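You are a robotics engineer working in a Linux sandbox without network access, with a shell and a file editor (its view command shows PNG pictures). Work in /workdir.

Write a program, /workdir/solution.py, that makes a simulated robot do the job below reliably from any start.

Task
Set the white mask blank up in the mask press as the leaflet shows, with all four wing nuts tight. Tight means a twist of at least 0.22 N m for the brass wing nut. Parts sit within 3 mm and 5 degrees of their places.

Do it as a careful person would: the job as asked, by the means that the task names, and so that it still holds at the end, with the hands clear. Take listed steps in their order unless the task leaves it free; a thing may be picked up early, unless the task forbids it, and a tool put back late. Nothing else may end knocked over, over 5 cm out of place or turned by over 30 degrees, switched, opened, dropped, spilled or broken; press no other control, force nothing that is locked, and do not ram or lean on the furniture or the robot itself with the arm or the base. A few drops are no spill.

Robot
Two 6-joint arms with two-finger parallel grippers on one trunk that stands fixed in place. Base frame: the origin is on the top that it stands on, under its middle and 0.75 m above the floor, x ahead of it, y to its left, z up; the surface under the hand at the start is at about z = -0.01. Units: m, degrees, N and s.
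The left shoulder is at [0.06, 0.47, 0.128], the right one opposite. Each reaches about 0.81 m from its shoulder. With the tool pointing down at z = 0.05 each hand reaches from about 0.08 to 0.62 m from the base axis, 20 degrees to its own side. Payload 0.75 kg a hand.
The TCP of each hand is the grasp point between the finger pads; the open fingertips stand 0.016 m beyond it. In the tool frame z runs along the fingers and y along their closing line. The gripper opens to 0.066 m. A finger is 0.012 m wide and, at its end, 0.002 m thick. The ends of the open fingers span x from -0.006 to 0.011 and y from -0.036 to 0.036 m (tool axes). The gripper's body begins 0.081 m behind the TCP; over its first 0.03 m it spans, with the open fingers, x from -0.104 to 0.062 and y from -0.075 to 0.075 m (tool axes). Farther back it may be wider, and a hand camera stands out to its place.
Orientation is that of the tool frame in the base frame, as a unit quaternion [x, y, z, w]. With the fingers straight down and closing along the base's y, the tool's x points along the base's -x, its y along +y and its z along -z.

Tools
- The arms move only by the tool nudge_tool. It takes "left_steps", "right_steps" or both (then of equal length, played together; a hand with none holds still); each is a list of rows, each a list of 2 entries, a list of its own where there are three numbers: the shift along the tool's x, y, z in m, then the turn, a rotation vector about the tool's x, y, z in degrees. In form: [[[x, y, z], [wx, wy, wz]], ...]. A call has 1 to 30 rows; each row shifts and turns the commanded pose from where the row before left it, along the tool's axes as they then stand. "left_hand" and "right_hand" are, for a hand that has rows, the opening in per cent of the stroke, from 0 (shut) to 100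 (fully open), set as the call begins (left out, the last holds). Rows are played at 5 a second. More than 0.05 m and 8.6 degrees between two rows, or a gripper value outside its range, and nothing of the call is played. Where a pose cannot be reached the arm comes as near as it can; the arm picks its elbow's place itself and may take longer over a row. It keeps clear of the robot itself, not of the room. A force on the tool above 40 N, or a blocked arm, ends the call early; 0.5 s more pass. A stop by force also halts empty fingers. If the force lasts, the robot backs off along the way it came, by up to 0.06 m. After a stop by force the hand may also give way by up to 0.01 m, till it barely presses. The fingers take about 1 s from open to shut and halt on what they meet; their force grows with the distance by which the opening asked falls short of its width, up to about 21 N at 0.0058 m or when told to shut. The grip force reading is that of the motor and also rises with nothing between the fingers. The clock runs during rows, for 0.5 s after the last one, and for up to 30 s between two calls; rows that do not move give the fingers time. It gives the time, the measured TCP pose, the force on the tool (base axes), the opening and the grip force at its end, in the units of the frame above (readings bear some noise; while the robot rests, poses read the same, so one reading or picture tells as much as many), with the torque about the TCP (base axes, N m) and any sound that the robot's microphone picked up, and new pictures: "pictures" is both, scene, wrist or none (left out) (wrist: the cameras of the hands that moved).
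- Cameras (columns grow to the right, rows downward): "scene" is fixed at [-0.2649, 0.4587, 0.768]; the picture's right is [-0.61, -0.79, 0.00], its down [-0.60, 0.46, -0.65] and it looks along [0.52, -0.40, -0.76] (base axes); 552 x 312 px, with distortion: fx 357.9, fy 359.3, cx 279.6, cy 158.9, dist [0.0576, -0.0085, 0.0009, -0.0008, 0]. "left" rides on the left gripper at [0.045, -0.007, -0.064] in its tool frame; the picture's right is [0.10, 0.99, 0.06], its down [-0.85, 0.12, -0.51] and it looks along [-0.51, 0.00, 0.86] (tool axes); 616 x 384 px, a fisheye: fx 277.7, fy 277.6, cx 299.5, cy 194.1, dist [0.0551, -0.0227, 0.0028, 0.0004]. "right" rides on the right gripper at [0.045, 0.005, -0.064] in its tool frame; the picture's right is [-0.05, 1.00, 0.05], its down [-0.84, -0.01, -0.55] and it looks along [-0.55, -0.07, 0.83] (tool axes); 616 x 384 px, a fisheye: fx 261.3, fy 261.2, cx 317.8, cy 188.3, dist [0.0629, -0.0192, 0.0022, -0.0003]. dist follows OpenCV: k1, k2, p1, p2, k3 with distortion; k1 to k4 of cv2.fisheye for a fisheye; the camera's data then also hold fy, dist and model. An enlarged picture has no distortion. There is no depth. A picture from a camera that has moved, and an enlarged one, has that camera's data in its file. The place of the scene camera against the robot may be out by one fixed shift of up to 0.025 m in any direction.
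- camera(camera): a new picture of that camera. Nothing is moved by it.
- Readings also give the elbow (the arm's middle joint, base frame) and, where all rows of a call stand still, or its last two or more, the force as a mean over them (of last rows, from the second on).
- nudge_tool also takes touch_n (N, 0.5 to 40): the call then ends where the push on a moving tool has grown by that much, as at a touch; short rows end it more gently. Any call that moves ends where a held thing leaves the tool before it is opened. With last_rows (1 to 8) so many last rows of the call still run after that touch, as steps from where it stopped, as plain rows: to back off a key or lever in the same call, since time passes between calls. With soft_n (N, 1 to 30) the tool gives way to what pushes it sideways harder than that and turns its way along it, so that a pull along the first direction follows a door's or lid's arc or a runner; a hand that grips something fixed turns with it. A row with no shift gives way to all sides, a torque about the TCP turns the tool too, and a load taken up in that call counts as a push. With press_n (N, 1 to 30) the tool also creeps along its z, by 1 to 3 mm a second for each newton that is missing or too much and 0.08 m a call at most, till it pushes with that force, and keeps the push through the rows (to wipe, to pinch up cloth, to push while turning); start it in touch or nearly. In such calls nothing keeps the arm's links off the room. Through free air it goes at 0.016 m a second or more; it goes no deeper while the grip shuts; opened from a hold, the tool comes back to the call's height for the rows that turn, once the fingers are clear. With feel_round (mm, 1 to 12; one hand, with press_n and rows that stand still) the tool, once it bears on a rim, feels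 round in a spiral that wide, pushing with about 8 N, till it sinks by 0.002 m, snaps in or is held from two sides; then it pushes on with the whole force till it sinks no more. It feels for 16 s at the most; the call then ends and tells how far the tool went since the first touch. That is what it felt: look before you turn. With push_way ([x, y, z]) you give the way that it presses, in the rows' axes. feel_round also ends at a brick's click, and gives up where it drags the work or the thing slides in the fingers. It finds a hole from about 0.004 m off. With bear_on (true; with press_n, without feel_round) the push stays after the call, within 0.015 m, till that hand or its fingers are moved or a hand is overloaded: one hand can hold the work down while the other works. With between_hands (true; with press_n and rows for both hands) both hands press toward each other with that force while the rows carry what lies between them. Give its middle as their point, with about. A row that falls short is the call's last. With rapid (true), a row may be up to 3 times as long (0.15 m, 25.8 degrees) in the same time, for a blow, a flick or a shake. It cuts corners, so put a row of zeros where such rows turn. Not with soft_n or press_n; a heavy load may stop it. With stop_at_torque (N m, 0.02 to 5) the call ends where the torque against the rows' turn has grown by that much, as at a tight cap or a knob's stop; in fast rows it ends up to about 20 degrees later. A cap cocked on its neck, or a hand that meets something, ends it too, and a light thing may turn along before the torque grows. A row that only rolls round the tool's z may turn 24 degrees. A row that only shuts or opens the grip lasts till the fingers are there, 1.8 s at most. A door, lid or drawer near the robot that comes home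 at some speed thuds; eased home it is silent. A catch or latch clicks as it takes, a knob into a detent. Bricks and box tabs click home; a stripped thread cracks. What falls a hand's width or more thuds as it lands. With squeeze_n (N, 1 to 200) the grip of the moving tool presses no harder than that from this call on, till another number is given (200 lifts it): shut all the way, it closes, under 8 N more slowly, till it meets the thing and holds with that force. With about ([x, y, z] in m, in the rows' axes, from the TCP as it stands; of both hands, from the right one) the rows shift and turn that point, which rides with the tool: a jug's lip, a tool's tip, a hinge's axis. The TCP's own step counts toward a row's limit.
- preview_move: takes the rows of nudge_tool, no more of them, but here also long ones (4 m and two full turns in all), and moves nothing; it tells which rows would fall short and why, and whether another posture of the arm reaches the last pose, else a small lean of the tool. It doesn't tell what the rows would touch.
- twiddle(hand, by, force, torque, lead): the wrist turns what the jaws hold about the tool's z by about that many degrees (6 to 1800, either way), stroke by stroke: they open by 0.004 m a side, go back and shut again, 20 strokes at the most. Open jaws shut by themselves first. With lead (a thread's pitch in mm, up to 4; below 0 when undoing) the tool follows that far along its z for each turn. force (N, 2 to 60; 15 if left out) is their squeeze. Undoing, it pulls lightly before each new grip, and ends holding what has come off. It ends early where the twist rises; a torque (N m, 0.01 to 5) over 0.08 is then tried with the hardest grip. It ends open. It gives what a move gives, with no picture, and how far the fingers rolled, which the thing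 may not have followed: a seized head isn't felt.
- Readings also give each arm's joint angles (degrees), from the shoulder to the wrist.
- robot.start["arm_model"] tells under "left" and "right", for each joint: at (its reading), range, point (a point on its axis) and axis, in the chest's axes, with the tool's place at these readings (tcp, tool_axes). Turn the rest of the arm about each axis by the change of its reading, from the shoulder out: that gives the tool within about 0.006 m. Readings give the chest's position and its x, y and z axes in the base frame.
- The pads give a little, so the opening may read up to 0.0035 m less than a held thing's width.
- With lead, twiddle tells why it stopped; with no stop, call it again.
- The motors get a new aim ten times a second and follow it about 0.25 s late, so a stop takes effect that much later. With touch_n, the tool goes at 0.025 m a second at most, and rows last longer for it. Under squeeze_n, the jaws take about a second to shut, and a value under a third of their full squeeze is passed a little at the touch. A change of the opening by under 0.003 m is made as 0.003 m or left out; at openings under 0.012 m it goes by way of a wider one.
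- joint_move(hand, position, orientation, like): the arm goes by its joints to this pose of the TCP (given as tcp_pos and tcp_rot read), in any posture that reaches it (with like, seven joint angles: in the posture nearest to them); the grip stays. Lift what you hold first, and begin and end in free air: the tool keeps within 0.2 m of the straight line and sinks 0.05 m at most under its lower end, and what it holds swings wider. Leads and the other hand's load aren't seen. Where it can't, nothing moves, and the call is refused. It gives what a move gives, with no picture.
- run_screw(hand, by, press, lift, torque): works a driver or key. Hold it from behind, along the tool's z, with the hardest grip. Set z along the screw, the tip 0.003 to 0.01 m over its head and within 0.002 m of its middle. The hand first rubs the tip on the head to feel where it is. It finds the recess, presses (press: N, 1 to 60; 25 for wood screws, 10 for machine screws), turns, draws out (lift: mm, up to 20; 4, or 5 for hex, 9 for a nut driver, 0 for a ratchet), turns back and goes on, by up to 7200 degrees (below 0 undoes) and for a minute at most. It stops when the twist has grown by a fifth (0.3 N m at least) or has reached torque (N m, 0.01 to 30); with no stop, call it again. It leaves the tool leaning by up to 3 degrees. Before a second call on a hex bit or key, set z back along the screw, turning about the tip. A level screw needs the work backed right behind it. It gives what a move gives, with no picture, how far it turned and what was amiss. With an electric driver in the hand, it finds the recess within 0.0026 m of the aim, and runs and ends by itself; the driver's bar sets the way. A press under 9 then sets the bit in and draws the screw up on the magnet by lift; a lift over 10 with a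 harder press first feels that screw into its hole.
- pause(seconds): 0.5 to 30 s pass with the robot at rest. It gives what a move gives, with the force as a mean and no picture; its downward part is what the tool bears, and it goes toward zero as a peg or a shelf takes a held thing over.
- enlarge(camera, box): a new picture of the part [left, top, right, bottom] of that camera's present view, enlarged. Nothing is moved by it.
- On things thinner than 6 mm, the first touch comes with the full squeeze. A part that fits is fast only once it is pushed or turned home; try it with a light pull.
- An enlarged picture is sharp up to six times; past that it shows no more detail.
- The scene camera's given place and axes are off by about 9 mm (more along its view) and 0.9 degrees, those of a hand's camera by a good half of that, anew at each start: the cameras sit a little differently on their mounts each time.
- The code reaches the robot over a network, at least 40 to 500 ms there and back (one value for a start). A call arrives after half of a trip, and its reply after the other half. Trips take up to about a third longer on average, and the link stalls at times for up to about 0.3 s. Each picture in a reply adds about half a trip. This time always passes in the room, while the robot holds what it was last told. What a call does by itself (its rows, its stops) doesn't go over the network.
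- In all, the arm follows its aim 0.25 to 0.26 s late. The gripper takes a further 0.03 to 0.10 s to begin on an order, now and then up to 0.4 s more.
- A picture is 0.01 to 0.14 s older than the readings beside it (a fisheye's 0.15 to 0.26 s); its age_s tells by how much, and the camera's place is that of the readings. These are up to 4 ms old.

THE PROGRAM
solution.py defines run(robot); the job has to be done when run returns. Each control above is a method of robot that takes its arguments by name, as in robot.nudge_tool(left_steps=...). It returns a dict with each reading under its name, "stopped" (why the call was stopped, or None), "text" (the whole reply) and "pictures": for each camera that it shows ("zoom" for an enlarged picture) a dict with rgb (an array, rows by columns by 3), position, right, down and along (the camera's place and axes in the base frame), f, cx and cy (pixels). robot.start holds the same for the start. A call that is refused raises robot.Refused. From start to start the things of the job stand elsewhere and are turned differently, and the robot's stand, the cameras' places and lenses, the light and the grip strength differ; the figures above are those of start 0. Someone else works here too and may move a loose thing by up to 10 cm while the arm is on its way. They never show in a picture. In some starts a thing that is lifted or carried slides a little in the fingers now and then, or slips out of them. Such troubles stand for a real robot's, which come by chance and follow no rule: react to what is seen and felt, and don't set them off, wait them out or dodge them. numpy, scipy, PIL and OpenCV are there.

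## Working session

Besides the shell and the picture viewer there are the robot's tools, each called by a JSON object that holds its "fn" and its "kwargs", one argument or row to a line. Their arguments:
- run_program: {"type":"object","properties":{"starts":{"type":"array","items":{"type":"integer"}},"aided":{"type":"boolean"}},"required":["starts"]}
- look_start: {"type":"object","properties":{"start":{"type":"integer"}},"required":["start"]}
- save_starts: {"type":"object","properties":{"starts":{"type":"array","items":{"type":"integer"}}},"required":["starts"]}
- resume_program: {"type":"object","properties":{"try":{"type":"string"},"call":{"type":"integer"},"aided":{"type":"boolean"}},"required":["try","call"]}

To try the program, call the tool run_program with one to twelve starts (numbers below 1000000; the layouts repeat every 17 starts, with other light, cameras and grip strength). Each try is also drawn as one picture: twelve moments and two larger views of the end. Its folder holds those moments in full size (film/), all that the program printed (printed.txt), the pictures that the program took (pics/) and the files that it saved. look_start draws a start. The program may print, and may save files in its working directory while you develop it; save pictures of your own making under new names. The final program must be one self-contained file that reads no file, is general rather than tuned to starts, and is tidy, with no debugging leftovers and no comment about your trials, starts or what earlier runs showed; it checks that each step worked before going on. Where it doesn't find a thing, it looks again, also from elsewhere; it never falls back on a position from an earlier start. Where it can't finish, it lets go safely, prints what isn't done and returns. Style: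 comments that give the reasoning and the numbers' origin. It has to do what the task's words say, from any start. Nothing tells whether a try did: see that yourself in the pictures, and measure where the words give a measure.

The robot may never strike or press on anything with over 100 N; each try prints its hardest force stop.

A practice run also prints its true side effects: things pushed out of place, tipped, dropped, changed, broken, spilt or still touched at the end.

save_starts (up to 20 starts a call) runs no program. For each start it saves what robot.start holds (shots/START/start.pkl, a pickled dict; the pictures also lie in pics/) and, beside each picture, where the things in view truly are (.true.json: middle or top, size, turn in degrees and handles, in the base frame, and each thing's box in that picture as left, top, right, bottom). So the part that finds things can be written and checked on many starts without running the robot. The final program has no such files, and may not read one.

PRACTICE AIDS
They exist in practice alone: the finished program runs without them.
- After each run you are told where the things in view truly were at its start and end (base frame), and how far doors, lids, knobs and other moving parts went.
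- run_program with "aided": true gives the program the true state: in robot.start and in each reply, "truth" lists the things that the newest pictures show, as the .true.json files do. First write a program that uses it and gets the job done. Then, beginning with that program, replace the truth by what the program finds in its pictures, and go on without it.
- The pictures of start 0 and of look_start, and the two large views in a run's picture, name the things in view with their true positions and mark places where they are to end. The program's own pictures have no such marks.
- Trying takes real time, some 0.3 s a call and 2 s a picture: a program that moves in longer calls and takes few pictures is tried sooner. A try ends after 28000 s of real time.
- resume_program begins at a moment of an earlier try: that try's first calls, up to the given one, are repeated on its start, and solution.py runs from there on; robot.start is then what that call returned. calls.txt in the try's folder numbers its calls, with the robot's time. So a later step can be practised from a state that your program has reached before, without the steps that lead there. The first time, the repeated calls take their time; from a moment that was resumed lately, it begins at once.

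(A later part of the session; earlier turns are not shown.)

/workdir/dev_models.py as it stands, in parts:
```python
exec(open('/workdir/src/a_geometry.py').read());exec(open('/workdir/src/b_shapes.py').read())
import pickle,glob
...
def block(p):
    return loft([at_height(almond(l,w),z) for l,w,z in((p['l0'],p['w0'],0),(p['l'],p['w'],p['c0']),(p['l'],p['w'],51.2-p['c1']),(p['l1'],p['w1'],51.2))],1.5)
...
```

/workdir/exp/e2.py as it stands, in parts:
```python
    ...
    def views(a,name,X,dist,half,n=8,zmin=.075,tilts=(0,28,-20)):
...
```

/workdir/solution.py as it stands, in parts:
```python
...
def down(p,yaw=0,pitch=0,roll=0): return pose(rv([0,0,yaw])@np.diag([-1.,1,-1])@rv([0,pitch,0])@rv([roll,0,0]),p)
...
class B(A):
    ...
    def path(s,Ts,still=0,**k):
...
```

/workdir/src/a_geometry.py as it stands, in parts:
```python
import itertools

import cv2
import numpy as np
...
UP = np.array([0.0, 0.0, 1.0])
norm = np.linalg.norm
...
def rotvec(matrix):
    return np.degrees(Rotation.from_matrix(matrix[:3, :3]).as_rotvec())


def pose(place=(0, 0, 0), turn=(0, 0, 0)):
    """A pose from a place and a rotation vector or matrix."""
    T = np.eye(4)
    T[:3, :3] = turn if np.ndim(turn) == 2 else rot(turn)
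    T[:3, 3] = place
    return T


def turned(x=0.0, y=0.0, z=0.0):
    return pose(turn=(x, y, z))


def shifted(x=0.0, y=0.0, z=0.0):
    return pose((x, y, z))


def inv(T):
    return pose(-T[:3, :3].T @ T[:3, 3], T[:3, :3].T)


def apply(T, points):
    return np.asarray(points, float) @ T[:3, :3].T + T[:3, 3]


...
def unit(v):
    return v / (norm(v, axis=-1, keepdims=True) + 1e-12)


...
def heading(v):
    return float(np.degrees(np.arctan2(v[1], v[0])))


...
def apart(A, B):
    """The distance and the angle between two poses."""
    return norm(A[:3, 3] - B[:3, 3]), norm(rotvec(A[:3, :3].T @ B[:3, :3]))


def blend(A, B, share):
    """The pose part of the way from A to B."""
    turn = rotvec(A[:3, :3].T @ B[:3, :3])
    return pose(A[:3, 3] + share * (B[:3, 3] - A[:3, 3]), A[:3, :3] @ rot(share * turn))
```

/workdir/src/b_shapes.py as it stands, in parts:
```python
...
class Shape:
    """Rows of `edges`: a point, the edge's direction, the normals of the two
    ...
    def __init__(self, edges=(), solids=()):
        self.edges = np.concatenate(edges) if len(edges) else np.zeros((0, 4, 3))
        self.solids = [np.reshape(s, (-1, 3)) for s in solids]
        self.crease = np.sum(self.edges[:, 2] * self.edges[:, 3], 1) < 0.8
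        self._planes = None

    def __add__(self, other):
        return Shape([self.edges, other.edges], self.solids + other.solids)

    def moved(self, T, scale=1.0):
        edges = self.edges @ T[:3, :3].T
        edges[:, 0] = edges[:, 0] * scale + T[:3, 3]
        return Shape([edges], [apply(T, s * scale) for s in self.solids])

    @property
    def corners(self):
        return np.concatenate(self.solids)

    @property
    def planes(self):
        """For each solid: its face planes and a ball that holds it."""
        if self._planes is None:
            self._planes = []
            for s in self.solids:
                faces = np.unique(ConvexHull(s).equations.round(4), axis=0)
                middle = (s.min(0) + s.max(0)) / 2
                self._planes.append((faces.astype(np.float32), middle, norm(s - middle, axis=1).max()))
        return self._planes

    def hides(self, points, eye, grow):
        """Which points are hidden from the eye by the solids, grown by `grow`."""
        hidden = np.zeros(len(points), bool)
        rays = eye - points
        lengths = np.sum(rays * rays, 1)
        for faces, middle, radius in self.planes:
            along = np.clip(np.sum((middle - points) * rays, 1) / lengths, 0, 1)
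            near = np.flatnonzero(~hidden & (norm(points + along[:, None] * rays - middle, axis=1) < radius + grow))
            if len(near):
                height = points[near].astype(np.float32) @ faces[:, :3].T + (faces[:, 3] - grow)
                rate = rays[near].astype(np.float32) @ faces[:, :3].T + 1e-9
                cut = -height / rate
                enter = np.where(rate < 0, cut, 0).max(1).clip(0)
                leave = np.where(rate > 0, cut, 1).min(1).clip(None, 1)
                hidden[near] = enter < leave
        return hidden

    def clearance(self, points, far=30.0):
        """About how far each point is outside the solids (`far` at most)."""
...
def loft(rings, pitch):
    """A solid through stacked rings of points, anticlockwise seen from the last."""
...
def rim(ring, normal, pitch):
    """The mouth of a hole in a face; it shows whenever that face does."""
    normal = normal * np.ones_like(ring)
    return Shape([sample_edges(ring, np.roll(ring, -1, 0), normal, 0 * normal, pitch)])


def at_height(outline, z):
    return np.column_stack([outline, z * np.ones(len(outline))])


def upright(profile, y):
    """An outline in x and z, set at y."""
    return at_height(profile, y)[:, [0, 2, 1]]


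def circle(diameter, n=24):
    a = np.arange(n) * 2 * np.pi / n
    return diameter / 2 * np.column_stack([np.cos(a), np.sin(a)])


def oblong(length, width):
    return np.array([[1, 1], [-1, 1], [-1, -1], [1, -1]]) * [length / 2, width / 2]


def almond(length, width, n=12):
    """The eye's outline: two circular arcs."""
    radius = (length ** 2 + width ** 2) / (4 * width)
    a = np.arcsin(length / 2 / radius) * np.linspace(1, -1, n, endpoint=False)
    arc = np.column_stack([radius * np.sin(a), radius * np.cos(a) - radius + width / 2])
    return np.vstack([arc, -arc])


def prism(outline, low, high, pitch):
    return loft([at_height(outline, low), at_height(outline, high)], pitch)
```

View /workdir/tmp/a.png

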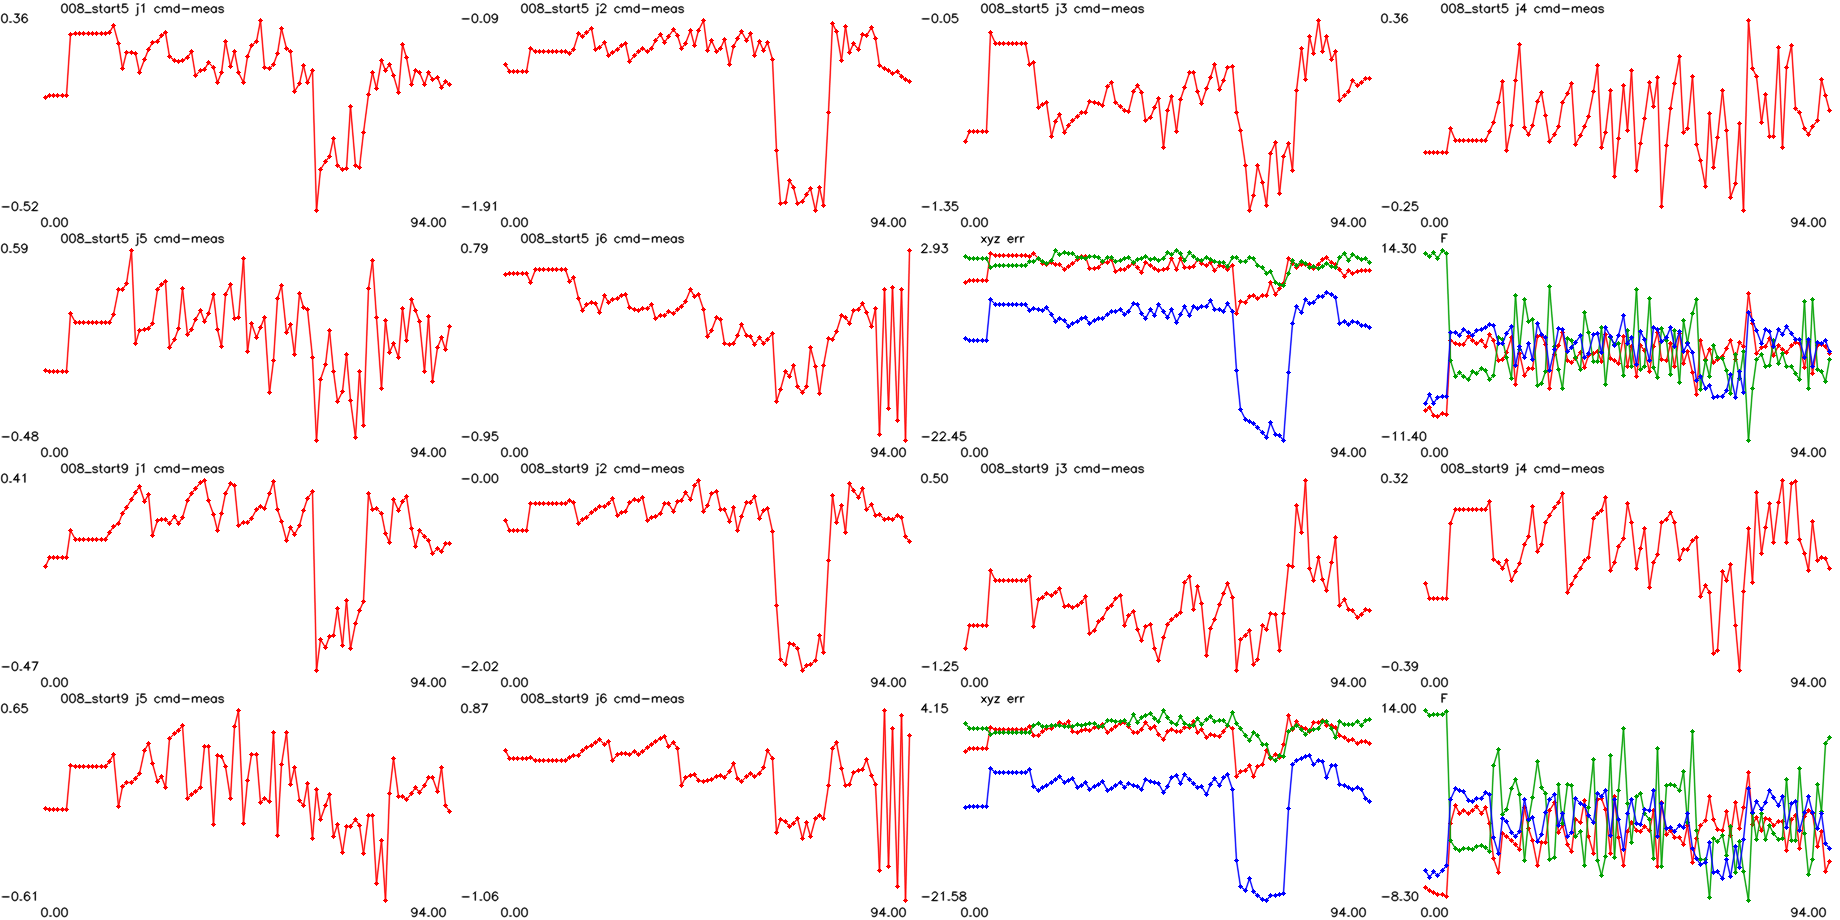

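```bash
cd /workdir
cat > src/c_parts.py <<'E'
# ---------------------------------------------------------------------------
# The parts, as measured from pictures of a set whose base plate is 224 mm
# long; one common scale is found while the job runs. A part's origin is the
# middle of its underside, with x along the mask and y toward its brow.
# ---------------------------------------------------------------------------

PLATE_TOP, DOME_TOP, STUD_TOP = 15.55, 54.23, 107.64
PLATE_FOOT = -1.8                      # the plate's rounded edge hides its foot
BOARD = 8.5                            # thickness of the board under the press
DOME_RADIUS, MASK_RADIUS, MASK_TOP = 142.45, 144.5, 33.2
BLOCK_HEIGHT, MOULD_TOP, HANDLE_TOP = 51.25, 49.9, 69.75
BAR_HEIGHT, COLLAR_HEIGHT, HUB_HEIGHT = 11.4, 9.45, 9.48
STUDS = oblong(152.28, 136.96)
EYES = [pose((side * 37.1, -3.84, 0), (0, 0, side * 10)) for side in (1, -1)]
EYE_RIMS = [apply(eye, at_height(almond(41.8, 19.45), 0))[:, :2] for eye in EYES]
HALF_TURN = turned(z=180)


def arch(x, top, radius):
    return top - radius + np.sqrt(radius ** 2 - x ** 2)


def arched_rim(outline, top, radius, pitch):
    x = outline[:, 0]
    normal = np.column_stack([x, 0 * x, arch(x, radius, radius)]) / radius
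    return rim(at_height(outline, arch(x, top, radius)), normal, pitch)


def press_shape():
    x = np.linspace(90.45, -90.45, 21)
    dome = np.vstack([np.column_stack([x, arch(x, DOME_TOP, DOME_RADIUS)]), [[x[-1], PLATE_TOP], [x[0], PLATE_TOP]]])
    shape = prism(oblong(224, 174.7), 0, PLATE_TOP, 6) + loft([upright(dome, y) for y in (51.47, -51.47)], 6)
    for outline in EYE_RIMS:
        shape += arched_rim(outline, DOME_TOP, DOME_RADIUS, 3)
    for stud in STUDS:
        rings = (7.2, 22), (7.2, STUD_TOP - 1.5), (5.8, STUD_TOP)
        shape += loft([at_height(circle(d, 12) + stud, z) for d, z in rings], 5)
        shape += Shape(solids=prism(circle(14.4, 8) + stud, PLATE_TOP, 22, 9).solids)
    return shape


def block_shape():
    end, body = almond(35.2, 13.3), almond(39.6, 17.9)
    rings = (end, 0), (body, 2.8), (body, BLOCK_HEIGHT - 2.8), (end, BLOCK_HEIGHT)
    return loft([at_height(*ring) for ring in rings], 2)


def mask_shape():
    half = np.array([(14, -31), (20, -31.8), (30, -36), (40, -40.4), (50, -41.5), (60, -39.5), (70, -33.5),
                     (75, -27.5), (80, -19.5), (85, -14.5), (90.2, -11), (90.2, 44), (80, 39.3), (70, 36.7),
                     (60, 35), (50, 34), (40, 33.7), (30, 34), (20, 35.3), (10, 39.5), (5, 43), (0, 48.5)])
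    edges = arched_rim(np.vstack([half, half[-2::-1] * [-1, 1]]), MASK_TOP, MASK_RADIUS, 4).edges
    on_nose = (abs(edges[:, 0, 0]) < 14) & (edges[:, 0, 1] < 0)     # it stands out of the arch
    slats = [[(x, y, arch(x, MASK_TOP, MASK_RADIUS) - z) for x in (a, a + 20) for y in (-39, 39) for z in (0, 2)]
             for a in range(-90, 90, 20)]
    nose = [(0, 10, MASK_TOP), (-12, -33, MASK_TOP), (12, -33, MASK_TOP), (0, -39, MASK_TOP + 11)]
    shape = Shape([edges[~on_nose]], slats + [nose])
    for outline in EYE_RIMS:
        shape += arched_rim(outline, MASK_TOP, MASK_RADIUS, 2)
    return shape


def mould_shape():
    body = prism(oblong(195.6, 102.5), 0, MOULD_TOP, 5)
    shape = Shape([body.edges[body.edges[:, 0, 2] > 1]], body.solids)   # the underside is hollow
    for outline in EYE_RIMS:
        shape += rim(at_height(outline, MOULD_TOP), UP, 2)
    return shape + prism(oblong(19.2, 43.75), MOULD_TOP, HANDLE_TOP, 3)


def bar_shape():
    shape = prism(oblong(18.9, 163.4), 0, BAR_HEIGHT, 3)
    for y in (68.48, -68.48):
        shape += bore(9.2, BAR_HEIGHT).moved(shifted(y=y))
    return shape


def collar_shape():
    return prism(circle(18.07, 32), 0, COLLAR_HEIGHT, 1.5) + bore(8.53, COLLAR_HEIGHT)


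def nut_shape():
    profile = np.array([(8.5, 1.8), (13.3, 3), (19.7, 11.3), (19.1, 18), (16.9, 20.3), (10.7, 19.7), (6.6, 9.4)])
    wing = loft([upright(profile, y) for y in (1.67, -1.67)], 1.5)
    return prism(circle(17.06, 32), 0, HUB_HEIGHT, 1.5) + bore(8.13, HUB_HEIGHT) + wing + wing.moved(HALF_TURN)


def finger_shape(opening):
    """Both fingers in the tool's frame; only the edges near their tips are straight."""
    tip = [(9.29, 0, 15.2), (9.29, 0.25, 15.2), (-1.26, 0.25, 15.2), (-1.26, 0, 15.2)]
    waist = [(23.6, 4.45, -30), (16.7, 23.3, -30), (-17.6, 23.3, -30), (-17.6, 4.45, -30)]
    root = [(x, y, z) for x in (-28, 29) for y in (6, 40) for z in (-45, -78)]
    shape = Shape()
    for side in (1, -1):
        tips, waists, roots = [(np.array(ring) + (0, opening / 2, 0)) * (1, side, 1) for ring in (tip, waist, root)]
        end = loft([waists[::side], tips[::side]], 1.2)
        shape += Shape([end.edges[end.edges[:, 0, 2] > -22]], end.solids + [np.vstack([waists, roots])])
    return shape


def palm_shape(camera):
    """The rest of the hand: rail, motor, bracket (the task's bounds) and camera."""
    return (box((-32, -75, -111), (32, 75, -78)) + box((-45, -50, -200), (45, 50, -111))
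            + box((-104, -30, -111), (-32, 30, -81)) + box((-120, -30, -150), (-32, 30, -111))
            + box(camera - (17, 17, 45), camera + (17, 17, 4)))
E
cat >> src/b_shapes.py <<'E'


def box(low, high):
    low, high = np.array(low, float), np.array(high, float)
    return prism(oblong(*(high - low)[:2]) + (low + high)[:2] / 2, low[2], high[2], 12)


def bore(diameter, height):
    ring = circle(diameter, 20)
    return rim(at_height(ring, height), UP, 2) + rim(at_height(ring, 0), -UP, 2)


class Thing:
    """A shape at a pose."""

    def __init__(self, shape, T, kind=None):
        self.shape, self.pose, self.kind = shape, T, kind

    @property
    def middle(self):
        return apply(self.pose, self.shape.middle)

    @property
    def corners(self):
        return apply(self.pose, self.shape.corners)

    def hides(self, points, eye, grow):
        back = inv(self.pose)
        return self.shape.hides(apply(back, points), apply(back, eye), grow)

    def gap(self, other, far=20.0):
        """About the distance to another thing (`far` at most; below 0 if they overlap)."""
        if norm(self.middle - other.middle) > self.shape.radius + other.shape.radius + far:
            return far
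        T = inv(self.pose) @ other.pose
        return min(self.shape.clearance(apply(T, other.shape.points), far).min(),
                   other.shape.clearance(apply(inv(T), self.shape.points), far).min())
E
python3 - <<'E'
s=open('/workdir/src/b_shapes.py').read()
a=s.index("        self.crease =");b=s.index("    def hides(self, points, eye, grow):\n        \"\"\"Which")
s=s[:a]+'''        self.crease = np.sum(self.edges[:, 2] * self.edges[:, 3], 1) < 0.8

    def __add__(self, other):
        return Shape([self.edges, other.edges], self.solids + other.solids)

    def moved(self, T, scale=1.0):
        edges = self.edges @ T[:3, :3].T
        edges[:, 0] = edges[:, 0] * scale + T[:3, 3]
        return Shape([edges], [apply(T, s * scale) for s in self.solids])

    @cached_property
    def corners(self):
        return np.concatenate(self.solids)

    @cached_property
    def middle(self):
        return (self.corners.min(0) + self.corners.max(0)) / 2

    @cached_property
    def radius(self):
        return norm(self.corners - self.middle, axis=1).max()

    @cached_property
    def points(self):
        """Corners and edge points, thinned to one in 2.5 mm, for collision tests."""
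        points = np.vstack([self.corners, self.edges[:, 0]])
        return points[np.unique(np.round(points / 2.5), axis=0, return_index=True)[1]]

    @cached_property
    def planes(self):
        """For each solid: its face planes and a ball that holds it."""
        planes = []
        for solid in self.solids:
            # The bounding box's faces keep sharp corners from seeming to reach far out.
            bounds = np.column_stack([np.vstack([np.eye(3), -np.eye(3)]), np.r_[-solid.max(0), solid.min(0)]])
            faces = np.unique(np.vstack([ConvexHull(solid).equations, bounds]).round(4), axis=0)
            middle = (solid.min(0) + solid.max(0)) / 2
            planes.append((faces.astype(np.float32), middle, norm(solid - middle, axis=1).max()))
        return planes

'''+s[b:]
open('/workdir/src/b_shapes.py','w').write(s)
s=open('/workdir/src/a_geometry.py').read()
s=s.replace("import itertools\n","import itertools\nfrom functools import cached_property, lru_cache\n")
s=s.replace("    return np.degrees(Rotation.from_matrix(matrix[:3, :3]).as_rotvec())","    return np.degrees(Rotation.from_matrix(matrix[:3, :3]).as_rotvec())")
s+='''

def step_of(T):
    """A pose as six numbers: its shift and its rotation vector."""
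    return np.r_[T[:3, 3], rotvec(T)]


def stepped(step):
    return pose(step[:3], step[3:])
'''
open('/workdir/src/a_geometry.py','w').write(s)
E
cat > src/d_vision.py <<'E'
# ---------------------------------------------------------------------------
# Vision: a shape's edges are slid over a picture to find it, then fitted.
# ---------------------------------------------------------------------------

class View:
    """A hand camera's picture, with the state of its arm at that moment."""

    def __init__(self, arm, picture):
        self.arm, self.rgb = arm, picture["rgb"]
        self.joints, self.opening = arm.joints_at(picture), arm.opening
        self.focus = np.array([picture["f"], picture.get("fy", picture["f"])])
        self.centre = np.array([picture["cx"], picture["cy"]])
        self.size = np.array(self.rgb.shape[1::-1])
        self.lens = None
        if picture.get("model") == "fisheye":
            angle = np.linspace(0, 1.5, 300)
            self.lens = angle, angle * np.polyval([*picture["dist"][::-1], 1], angle ** 2)

    @property
    def hand(self):
        return self.arm.hand_at(self.joints)

    @property
    def camera(self):
        return self.hand @ self.arm.mount

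    @property
    def fingers(self):
        return Thing(finger_shape(round(self.opening, 1)), self.hand)

    @cached_property
    def image(self):
        """Logarithms make an edge's strength the same in light and in shade."""
        return cv2.GaussianBlur(np.log(self.rgb.astype(np.float32) + 25), (0, 0), 0.8)

    def pixels(self, points):
        """Where points of the camera's frame show."""
        if self.lens is None:
            return points[..., :2] / points[..., 2:].clip(1) * self.focus + self.centre
        angle = np.arctan2(norm(points[..., :2], axis=-1), points[..., 2])
        return unit(points[..., :2]) * np.interp(angle, *self.lens)[..., None] * self.focus + self.centre

    def project(self, points):
        return self.pixels(apply(inv(self.camera), points))

    def ray(self, pixel):
        flat = (pixel - self.centre) / self.focus
        if self.lens is not None:
            flat = unit(flat) * np.tan(np.interp(norm(flat), *self.lens[::-1]))
        return self.camera[:3, :3] @ unit(np.append(flat, 1))

    def covers(self, pixels, margin=4):
        """Which pixels lie in the picture; a fisheye's ends in a dark ring."""
        inside = np.all((pixels > margin) & (pixels < self.size - margin), -1)
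        if self.lens is not None:
            inside &= norm(pixels - self.centre, axis=-1) < 0.48 * self.size[0] - margin
        return inside

    def outline(self, things, grow=5):
        """A mask of the pixels that the things take up."""
        mask = np.zeros(self.rgb.shape[:2], np.uint8)
        for thing in things:
            for solid in thing.shape.solids:
                corners = self.project(apply(thing.pose, solid)).clip(-5000, 5000)
                cv2.fillConvexPoly(mask, cv2.convexHull(corners.astype(np.int32)), 1)
        return cv2.dilate(mask, np.ones((2 * grow + 1,) * 2, np.uint8))


def showing(shape, T, eye, others=(), most=600):
    """The edges of a shape at pose T that can be seen from the eye."""
    own_eye = apply(inv(T), eye)
    toward = unit(own_eye - shape.edges[:, 0])
    a, b = np.sum(toward * shape.edges[:, 2], 1), np.sum(toward * shape.edges[:, 3], 1)
    edges = shape.edges[(a * b < 0) | (shape.crease & (np.maximum(a, b) > 0.1))]
    edges = edges[np.linspace(0, len(edges) - 1, min(most, len(edges))).astype(int)]
    edges = edges[~shape.hides(edges[:, 0], own_eye, -0.5)]
    for other in others:
        edges = edges[~other.hides(apply(T, edges[:, 0]), eye, 1.2)]
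    return edges


def sweep(view, shape, poses, reach, cell, others=(), plane=np.eye(3)):
    """Slides each pose by up to `reach` along the plane's x and y, and gives
    (share of edges matched, best pose) for each, the best first.

    The picture is redrawn on layers parallel to the plane, where a slide of
    the shape is a plain shift whatever the perspective."""
    frame = pose(apply(poses[0], shape.middle), plane)
    camera, fingers = view.camera, view.fingers
    eye = apply(inv(frame), camera[:3, 3])
    steps = int(np.ceil(reach / cell))
    half = steps + int(1.25 * shape.radius / cell) + 4
    grid = np.dstack(np.meshgrid(*[np.arange(-half, half + 1) * cell] * 2)).reshape(-1, 2)
    spacing = max(3 * cell, 1.5 * cell * abs(eye[2]) / reach)
    image = cv2.GaussianBlur(view.image, (0, 0), max(0.3, 0.4 * cell * view.focus[0] / norm(eye)))
    blind = view.outline([] if shape is fingers.shape else [fingers])

    @lru_cache(None)
    def layer(level):
        """How well each of eight edge directions is met, all over one layer."""
        pixels = view.pixels(apply(inv(camera) @ frame, at_height(grid, level * spacing)))
        pixels = pixels.reshape(2 * half + 1, -1, 2).astype(np.float32)
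        flat = cv2.remap(image, pixels, None, cv2.INTER_LINEAR, borderMode=cv2.BORDER_REPLICATE)
        unseen = ~view.covers(pixels) | (cv2.remap(blind, pixels, None, cv2.INTER_NEAREST) > 0)
        dx, dy = (cv2.Sobel(flat, -1, *order, scale=0.25) for order in ((1, 0), (0, 1)))
        xx, yy, xy = (cv2.transform(product, np.ones((1, 3))) for product in (dx * dx, dy * dy, dx * dy))
        strength, maps = (xx + yy) / (xx + yy + 0.012), []
        for angle in np.arange(8) * np.pi / 8:
            s, c = float(np.sin(angle)), float(np.cos(angle))
            met = strength * cv2.pow((s * s * xx - 2 * s * c * xy + c * c * yy) / (xx + yy + 1e-9), 4)
            met = 0.7 * cv2.dilate(met, np.ones((3, 3))) + 0.3 * met
            maps.append(np.where(unseen, np.float32(0.3), met))
        return maps

    found = []
    for T in poses:
        edges = showing(shape, T, camera[:3, 3], others, most=260)
        if len(edges) < 12:
            continue
        points = apply(inv(frame) @ T, np.stack([edges[:, 0], edges[:, 0] + edges[:, 1]]))
        levels = np.round(points[0, :, 2] / spacing).astype(int)
        cast = eye[:2] + (points - eye)[..., :2] * ((levels * spacing - eye[2]) / (points[..., 2] - eye[2]))[..., None]
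        ways = np.round(np.arctan2(*(cast[1] - cast[0]).T[::-1]) * 8 / np.pi).astype(int) % 8
        starts = np.round(cast[0] / cell).astype(int).clip(steps - half, half - steps) + half - steps
        total = np.zeros((2 * steps + 1,) * 2, np.float32)
        for level, way, (x, y) in zip(levels.tolist(), ways.tolist(), starts.tolist()):
            total += layer(level)[way][y:y + len(total), x:x + len(total)]
        _, best, _, (x, y) = cv2.minMaxLoc(total)
        found.append((best / len(edges), pose(plane @ [(x - steps) * cell, (y - steps) * cell, 0]) @ T))
    return sorted(found, key=lambda item: -item[0]) or [(0.0, poses[0])]


def match_edges(view, edges, M, reach):
    """Looks across each edge (M: shape in camera) for a near, strong step in
    colour; gives its pixel, the direction looked along and a weight."""
    points = apply(M, edges[:, 0])
    pixels = view.pixels(points)
    along = unit(view.pixels(points + 0.1 * edges[:, 1] @ M[:3, :3].T) - pixels)
    across = along[:, ::-1] * [1, -1]
    offsets = np.arange(-reach - 2, reach + 3.0)
    lines = pixels[:, None] + offsets[:, None] * across[:, None]
    profile = sum(cv2.remap(view.image, (lines + side * along[:, None]).astype(np.float32), None,
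                            cv2.INTER_LINEAR, borderMode=cv2.BORDER_REPLICATE) for side in (-1.5, 0, 1.5)) / 3
    step = norm(profile[:, 2:] - profile[:, :-2], axis=2)
    before, here, after, offsets = step[:, :-2], step[:, 1:-1], step[:, 2:], offsets[2:-2]
    peak = (here >= after) & (here > before)
    best = np.arange(len(edges)), (peak * here ** 2 / (here ** 2 + 0.01) * np.exp(-(offsets / reach) ** 2)).argmax(1)
    fine = (0.5 * (before - after) / (before - 2 * here + after - 1e-9))[best].clip(-0.5, 0.5)
    weight = peak[best] * np.clip((here[best] - 0.03) / 0.08, 0, 1)
    return pixels + (offsets[best[1]] + fine)[:, None] * across, across, weight


class Fit:
    """A shape's pose, fitted to the edges in one or more views.

    It starts at T, which is about `off` mm from the truth, and is held to T
    by `spread` (three shifts and three turns, in `axes`). `score` is the share
    of the edges that were met; `information` tells how firmly the pictures
    alone fix a step of the pose in its own frame, and `pull` which way."""

    def __init__(self, views, shape, T, off, spread, others=(), axes=np.eye(3)):
        self.pose, self.score, self.count = T, 0.0, 0
        start = pose(apply(T, shape.middle), axes)
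        cameras = [view.camera for view in views]
        hiders = [[*others, *[f for f in [view.fingers] if f.shape is not shape]] for view in views]
        stiffness = 1 / np.square(spread, dtype=float)
        for narrowing in (1, 0.6, 0.35, 0.2, 0):
            matches = []
            for view, camera, hiding in zip(views, cameras, hiders):
                M = inv(camera) @ self.pose
                edges = showing(shape, self.pose, camera[:3, 3], hiding)
                edges = edges[view.covers(view.pixels(apply(M, edges[:, 0])))]
                if len(edges) >= 8:
                    distance = np.median(norm(apply(M, edges[:, 0]), axis=1))
                    reach = int(np.clip(narrowing * off * view.focus[0] / distance, 3, 30))
                    matches.append((view, inv(camera), edges[:, 0], reach, *match_edges(view, edges, M, reach)))
            if not matches:
                return
            for _ in range(3):
                self.weigh(matches)
                # The prior is about the shape's middle; the step is in the shape's frame.
                turn = axes.T @ self.pose[:3, :3]
                lever = np.radians(np.cross(np.eye(3), shape.middle)).T
                link = np.block([[turn, turn @ lever], [0 * turn, turn]])
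                drift = step_of(inv(start) @ self.pose @ inv(T) @ start)
                step = np.linalg.solve(self.information + link.T * stiffness @ link,
                                       self.pull - link.T @ (stiffness * drift))
                self.pose = self.pose @ stepped(step)
        self.weigh(matches)

    def weigh(self, matches):
        self.information, self.pull, met = np.zeros((6, 6)), np.zeros(6), []
        for view, back, points, reach, found, across, weight in matches:
            M = back @ self.pose
            pixels = view.pixels(apply(M, points))
            miss = np.sum((found - pixels) * across, 1)
            slope = np.sum((view.pixels(apply(M, points + 0.1 * np.eye(3)[:, None])) - pixels) * across, 2).T / 0.1
            slope = np.hstack([slope, np.radians(np.cross(points, slope))])
            # An edge is good to half a pixel, and the models to about 0.15 mm.
            noise = np.hypot(reach / 5, 0.15 * norm(slope[:, :3], axis=1))
            trust = weight / (1 + (miss / (1.5 * noise)) ** 2) / (2 * noise) ** 2
            self.information += slope.T * trust @ slope
            self.pull += slope.T @ (trust * miss)
            met.append(weight * np.exp(-(miss / (2.5 * noise)) ** 2))
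        met = np.concatenate(met)
        self.score, self.count = met.mean(), len(met)
E
sed -i 's/^def finger_shape(opening):/@lru_cache(64)\ndef finger_shape(opening):/' src/c_parts.py
cat > src/e_arm.py <<'E'
# ---------------------------------------------------------------------------
# An arm. "Read" poses are what the motors tell; "hand" poses are where the
# tool truly is, that is, after the joint offsets that the calibration finds.
# ---------------------------------------------------------------------------

STROKE = 66.0
STILL = [[0, 0, 0], [0, 0, 0]]
DOWN = np.diag([-1.0, 1, -1, 1])       # the tool with its fingers straight down


class Trouble(Exception):
    """A step did not work out."""


def spin(axis, degrees):
    """A rotation about x, y or z (0, 1, 2); quicker than the general form."""
    c, s = math.cos(math.radians(degrees)), math.sin(math.radians(degrees))
    return np.array([[[1, 0, 0], [0, c, -s], [0, s, c]],
                     [[c, 0, s], [0, 1, 0], [-s, 0, c]],
                     [[c, -s, 0], [s, c, 0], [0, 0, 1]]][axis])


def camera_pose(picture):
    axes = np.column_stack([picture["right"], picture["down"], picture["along"]])
    return pose(1000 * np.array(picture["position"]), Rotation.from_matrix(axes).as_matrix())


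class Arm:
    def __init__(self, robot, name):
        self.robot, self.name, self.reply = robot, name, robot.start
        model = robot.start["arm_model"][name]
        shoulder, elbow, wrist = 1000 * np.array(model["point"])[[1, 3, 5]]
        self.side = np.sign(model["axis"][0][2])
        self.shoulder = shoulder + np.round(1000 * np.array(robot.start["chest position"]))
        self.upper, self.fore = norm(elbow - shoulder), norm(wrist - elbow)
        self.tool = norm(1000 * np.array(model["tcp"]) - wrist)
        outward = spin(2, self.side * model["at"][0])[:, 0]
        self.crook = heading([(elbow - shoulder)[2], (elbow - shoulder) @ outward]) - model["at"][1]
        self.limits = np.delete(model["range"], 2, 0).T          # the third joint is a dummy
        picture = robot.start["pictures"][name]
        self.given_mount = inv(self.read) @ camera_pose(picture)
        self.offsets, self.flex, self.mount = np.zeros(6), np.zeros(6), self.given_mount
        self.palm = palm_shape(self.given_mount[:3, 3])
        self.wide = View(self, picture)
        self.command = None            # the pose that the robot's rows go on from
        self.trim = np.zeros((2, 6))   # learnt lag of each joint, going down and going up
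        self.held = None               # a Thing, with its pose in the hand

    # Readings.

    def reading(self, key):
        return np.array(self.reply[f"{self.name}_{key}"])

    @property
    def read(self):
        return pose(1000 * self.reading("tcp_pos"), Rotation.from_quat(self.reading("tcp_rot")).as_matrix())

    @property
    def opening(self):
        return 1000 * float(self.reading("width"))

    @property
    def joints(self):
        return self.inverse(self.read)

    @property
    def hand(self):
        return self.hand_at(self.joints)

    def joints_at(self, picture):
        """A picture's pose has one more digit than the other readings."""
        return self.inverse(camera_pose(picture) @ inv(self.given_mount))

    # Kinematics.

    def forward(self, q):
        base = spin(2, self.side * q[0])
        fore = base @ spin(1, q[1] + q[2] - 90)
        tool = fore @ spin(0, self.side * q[3]) @ spin(1, q[4]) @ spin(0, self.side * q[5]) @ spin(1, 90)
        wrist = self.shoulder + self.upper * base @ spin(1, q[1] + self.crook)[:, 2] + self.fore * fore[:, 0]
        return pose(wrist + self.tool * tool[:, 2], tool)

    def inverse(self, T):
        """The joints for a read pose, elbow up; too far away, the arm comes out straight."""
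        wrist = T[:3, 3] - self.tool * T[:3, 2] - self.shoulder
        far = (wrist @ wrist - self.upper ** 2 - self.fore ** 2) / (2 * self.upper * self.fore)
        bend = math.acos(min(1, max(-1, far)))
        lift = heading([self.upper + self.fore * math.cos(bend), self.fore * math.sin(bend)])
        q2 = heading([wrist[2], math.hypot(*wrist[:2])]) - lift - self.crook
        q3 = math.degrees(bend) + self.crook
        M = (spin(2, heading(wrist)) @ spin(1, q2 + q3 - 90)).T @ T[:3, :3] @ spin(1, -90)
        q4, q6 = heading([-M[2, 0], M[1, 0]]), heading([M[0, 2], M[0, 1]])
        q5 = heading([M[0, 0], math.hypot(M[1, 0], M[2, 0])])
        return np.array([self.side * heading(wrist), q2, q3, self.side * q4, q5, self.side * q6])

    def burden(self, q):
        """The weight's lever on each joint, in m, taking the arm as one mass in the hand."""
        elbow = self.upper * math.sin(math.radians(q[1] + self.crook))
        fore = spin(1, q[1] + q[2] - 90)
        rolled = fore @ spin(0, self.side * q[3])
        lever = np.cross(rolled @ spin(1, q[4])[:, 0], -UP) * self.tool / 3
        outer = 0.8 * self.fore * fore[0, 0] + lever[1]
        return np.array([0, 1.3 * elbow + outer, outer, self.side * lever @ fore[:, 0], lever @ rolled[:, 1], 0]) / 1000

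    def hand_at(self, q):
        return self.forward(q + self.offsets + self.flex * self.burden(q))

    def joints_for(self, hand):
        q = self.inverse(hand)
        return q - self.offsets - self.flex * self.burden(q)

    def slack(self, hand):
        """By how many degrees a pose keeps off joint limits, a straight elbow and a straight wrist."""
        q = self.inverse(hand)
        to_limits = np.minimum(q - self.offsets - self.limits[0], self.limits[1] - q + self.offsets)
        return min(to_limits.min() - 3, q[2] - self.crook - 12, q[4] - 12)

    # Motion.

    def aim(self, q, way):
        """The command that brings the joints to q when they move `way` (-1 to 1).

        They sag in step with their burden and trail by their friction, which
        at the shoulder alone makes up to 16 mm between going up and down."""
        burden = self.burden(q)
        sag = -np.array([0, 2.2, 2.7, 2.0, 2.0, 0]) * burden
        friction = np.array([0.22, 0.25, 0.15, 0.06, 0.1, 0.35]) + 0.75 * abs(burden)
        return q + sag + friction * way + (self.trim[0] * (1 - way) + self.trim[1] * (1 + way)) / 2

    def anchor(self):
        """Rows are relative; this move on the spot tells what they are relative to."""
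        self.command = self.forward(self.aim(self.joints, 0))
        self.reply = self.robot.joint_move(
            hand=self.name, position=(self.command[:3, 3] / 1000).tolist(), like=self.reading("joint angles").tolist(),
            orientation=Rotation.from_matrix(self.command[:3, :3]).as_quat().tolist())

    def play(self, rows, **options):
        """Plays rows; gives whether all of them ran."""
        self.reply = self.robot.nudge_tool(**{f"{self.name}_steps": rows}, **options)
        if self.reply["stopped"] or "short" in self.reply["text"]:
            print('   !! stop', self.reply["stopped"], [l for l in self.reply["text"].split('\n') if 'short' in l])  #dev
            self.command = self.forward(self.aim(self.joints, 0))
            return False
        for shift, turn in rows:
            self.command = self.command @ pose(1000 * np.array(shift), turn)
        return True

    def rows_along(self, path, pace):
        """Rows through a list of joint vectors, at `pace` mm and 7.5 degrees a row at most."""
        rows, at, command = [], self.joints, self.command
        for goal in path:
            way = np.clip((goal - at) / 0.08, -1, 1)
            coarse = [self.forward(q) for q in np.linspace(at, goal, 7)]
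            count = math.ceil(6 * max(max(np.divide(apart(*pair), (pace, 7.5))) for pair in zip(coarse, coarse[1:])))
            for q in np.linspace(at, goal, max(count, 1) + 1)[1:]:
                following = self.forward(self.aim(q, way))
                parts = math.ceil(max(np.divide(apart(command, following), (49, 8.5))) + 1e-9)
                for share in range(parts, 0, -1):
                    step = step_of(inv(command) @ blend(command, following, 1 / share))
                    rows.append([(step[:3] / 1000).tolist(), step[3:].tolist()])
                    command = command @ stepped(step)
            at = goal
        return rows, way

    def follow(self, path, pace=30.0, free=True, **options):
        """Moves through joint vectors. In `free` air, what is left over trims later moves."""
        rows, way = self.rows_along(path, pace)
        for first in range(0, len(rows), 30):
            if not self.play(rows[first:first + 30], **options):
                raise Trouble(f"the {self.name} arm was stopped")
        STOPS.append((self.name, free, self.held is not None, path[-1], way, self.inverse(self.command), self.joints, len(rows)))  #dev
        if free:
            self.trim += 0.4 * np.clip(path[-1] - self.joints, -0.8, 0.8) * np.array([1.3 - way, 1.3 + way]) / 2.3

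    def line(self, goal):
        """The joint vectors along a straight way to a hand pose."""
        count = math.ceil(max(np.divide(apart(self.hand, goal), (15, 8))) + 1e-9)
        return [self.joints_for(blend(self.hand, goal, k / count)) for k in range(1, count + 1)]

    def slide(self, goal, pace=15.0, free=True):
        if self.slack(goal) < -2:
            raise Trouble(f"the {self.name} arm does not reach")
        self.follow(self.line(goal), pace, free)

    def settle(self, goal, within=0.6, tries=8):
        """Each move ends some 0.7 mm off by chance, so go again till it is near enough."""
        for n in range(tries):
            self.slide(goal)
            miss = apply(self.hand, (0, 0, 15)) - apply(goal, (0, 0, 15))
            if norm(miss * (1, 1, 0.6)) < within:
                break
        note('settle', n + 1, miss)  #dev

    def grip(self, opening, squeeze=200):
        """Sets the jaws and gives them the time to get there."""
        rows = [STILL] * (2 + int(abs(opening - self.opening) / 12) + 4 * (squeeze < 200))
        self.play(rows, **{f"{self.name}_hand": float(np.clip(100 * opening / STROKE, 0, 100))}, squeeze_n=squeeze)

    # Pictures.

    def look(self):
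        """The whole fisheye picture; a row of rest first, as pictures are up to 0.26 s old."""
        self.play([STILL], pictures="wrist")
        return View(self, self.reply["pictures"][self.name])

    def zoom(self, points, margin=12):
        """An enlarged picture of the square that holds the points, as far as it can."""
        self.play([STILL])
        size = self.wide.size
        pixels = self.wide.pixels(apply(inv(self.hand @ self.mount), points)).clip(0, size)
        half = int(np.clip(np.ptp(pixels, axis=0).max() / 2 + margin, 52, size[1] / 2))
        x, y = np.clip((pixels.min(0) + pixels.max(0)) / 2, half, size - half).astype(int).tolist()
        reply = self.robot.enlarge(camera=self.name, box=[x - half, y - half, x + half, y + half])
        return View(self, reply["pictures"]["zoom"])
E
sed -i 's/^import itertools$/import itertools\nimport math/' src/a_geometry.py
cat > build.py <<'E'
"""build.py [final] [extra files]: joins src/*.py into solution.py"""
import sys,glob,re
final='final' in sys.argv
text='\n\n'.join(open(f).read() for f in sorted(glob.glob('/workdir/src/*.py')))
if final: text=''.join(l for l in text.splitlines(True) if not l.rstrip().endswith('#dev'))
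else: text+='\n\n'+'\n\n'.join(open(f).read() for f in ['/workdir/dev.py']+[a for a in sys.argv[1:] if a.endswith('.py')])
compile(text,'solution.py','exec')
open('/workdir/solution.py','w').write(text)
if not final: open('/workdir/sol.py','w').write(text)
print(len(text.splitlines()),'lines')
E
./py -c "
import pickle
D=pickle.load(open('shots/9/start.pkl','rb'));print(D['arm_model']['left']);print({k:v for k,v in D['pictures']['left'].items() if k!='rgb'})
import scipy,cv2,numpy;print(scipy.__version__,cv2.__version__,numpy.__version__)
for s in range(17):
    D=pickle.load(open(f'shots/{s}/start.pkl','rb'));print(s,D['left_tcp_pos'],D['right_tcp_pos'],D['left_tcp_rot'])
"; grep -h -i "short" runs/00[2-7]*/printed.txt | head -5 | cut -c1-400
```

```text
{'at': [32.34, -6.81, 0.0, 89.62, -0.03, 98.43, 32.12], 'range': [[-175.0, 175.0], [-104.0, 70.0], [0.0, 0.0], [2.0, 178.0], [-175.0, 175.0], [-105.0, 126.0], [-175.0, 175.0]], 'point': [[0.06, 0.47, -0.048], [0.06, 0.47, 0.0], [0.06, 0.47, 0.0], [0.0799, 0.4574, 0.305], [0.2476, 0.3513, 0.33], [0.3314, 0.2982, 0.3425], [0.3295, 0.2995, 0.2378]], 'axis': [[0.0, 0.0, -1.0], [0.5349, 0.8449, 0.0], [0.0, 0.0, 0.0], [0.5349, 0.8449, 0.0], [-0.8383, 0.5307, -0.1251], [0.5348, 0.845, 0.0006], [0.0181, -0.0121, 0.9998]], 'slides': [False, False, False, False, False, False, False], 'tcp': [0.3279, 0.3006, 0.1428], 'tool_axes': [[-0.9998, 0.0028, 0.0173], [0.003, 0.9999, 0.0121], [-0.0173, 0.0121, -0.9998]]}
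{'position': array([0.278 , 0.2981, 0.3371]), 'right': array([-0.0916,  0.9957, -0.005 ]), 'down': array([0.8097, 0.0774, 0.5818]), 'along': array([ 0.5797,  0.0492, -0.8134]), 'f': 257.1, 'cx': 295.0, 'cy': 184.5, 'fy': 257.0, 'dist': array([ 0.0553, -0.0057,  0.0046,  0.    ]), 'model': 'fisheye', 'age_s': 0.185}
1.16.1 4.12.0 2.3.5
0 [0.324, 0.2635, 0.2244] [0.2866, -0.0035, 0.2217] [0.002, 1.0, 0.005, -0.008]
1 [0.3163, 0.1573, 0.2334] [0.3359, -0.1034, 0.2313] [0.003, 1.0, 0.008, -0.006]
2 [0.4403, 0.3729, 0.225] [0.3944, -0.4709, 0.2019] [0.002, 1.0, 0.004, -0.011]
3 [0.3353, 0.2501, 0.2753] [0.2816, -0.0537, 0.2576] [0.001, 1.0, 0.006, -0.009]
4 [0.2929, 0.1997, 0.284] [0.2835, -0.0447, 0.2699] [0.002, 1.0, 0.007, -0.006]
5 [0.3616, 0.3764, 0.2315] [0.3948, -0.4694, 0.2026] [0.001, 1.0, 0.004, -0.01]
6 [0.3107, 0.1673, 0.2332] [0.2814, -0.0593, 0.2665] [0.004, 1.0, 0.008, -0.008]
7 [0.3111, 0.2811, 0.3146] [0.3497, -0.0318, 0.2217] [0.0, 1.0, 0.006, -0.008]
8 [0.325, 0.4063, 0.2631] [0.3944, -0.4698, 0.2017] [0.0, 1.0, 0.003, -0.009]
9 [0.328, 0.3007, 0.2708] [0.3945, -0.4694, 0.2023] [0.002, 1.0, 0.006, -0.009]
10 [0.2915, 0.3012, 0.3045] [0.286, -0.0227, 0.2274] [0.001, 1.0, 0.006, -0.007]
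11 [0.3227, 0.1434, 0.2273] [0.3352, -0.1049, 0.2271] [0.002, 1.0, 0.009, -0.007]
12 [0.3794, 0.3302, 0.2288] [0.2859, -0.0293, 0.2698] [0.002, 1.0, 0.004, -0.01]
13 [0.3028, 0.1831, 0.2618] [0.3276, -0.1276, 0.2308] [0.002, 1.0, 0.008, -0.007]
14 [0.3259, 0.262, 0.2699] [0.3499, -0.0384, 0.2266] [0.003, 1.0, 0.005, -0.008]
15 [0.3135, 0.2784, 0.3127] [0.3943, -0.4695, 0.2014] [0.001, 1.0, 0.006, -0.008]
16 [0.2719, 0.2274, 0.3141] [0.3409, -0.0826, 0.2261] [0.001, 1.0, 0.008, -0.007]
{'stopped': None, 'text': "left hand would fall short: row 1 (row 1: the arm would meet the robot's body; short by 0.008 m and 6.0 degrees; no clear posture reaches the last pose from here; it does with the tool turned by [4.0, 14.0, 0.0] degrees about the base axes)", 'left hand would fall short': "row 1 (row 1: the arm would meet the robot's body; short by 0.008 m and 6.0 degrees; no clear postu
{'stopped': None, 'text': 'left hand would fall short: row 1 (row 1: joint 6 at its end (1 is at the shoulder); short by 0.025 m and 19.0 degrees; no clear posture reaches the last pose from here; it does with the tool turned by [9.0, 12.0, 0.0] degrees about the base axes)', 'left hand would fall short': 'row 1 (row 1: joint 6 at its end (1 is at the shoulder); short by 0.025 m and 19.0 degrees; 
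{'stopped': None, 'text': "left hand would fall short: row 1 (row 1: the arm would meet the robot's body; short by 0.037 m and 11.0 degrees; no clear posture reaches the last pose from here)", 'left hand would fall short': "row 1 (row 1: the arm would meet the robot's body; short by 0.037 m and 11.0 degrees; no clear posture reaches the last pose from here)", 'pictures': {}}
{'stopped': None, 'text': "left hand would fall short: row 1 (row 1: the arm would meet the robot's body; short by 0.051 m and 1.0 degrees; no clear posture reaches the last pose from here; it does with the tool turned by [30.0, 5.0, 0.0] degrees about the base axes)", 'left hand would fall short': "row 1 (row 1: the arm would meet the robot's body; short by 0.051 m and 1.0 degrees; no clear postu
{'stopped': None, 'text': 'left hand would fall short: row 1 (row 1: the arm is stretched; short by 0.132 m and 29.0 degrees; no clear posture reaches the last pose from here)', 'left hand would fall short': 'row 1 (row 1: the arm is stretched; short by 0.132 m and 29.0 degrees; no clear posture reaches the last pose from here)', 'pictures': {}}
```

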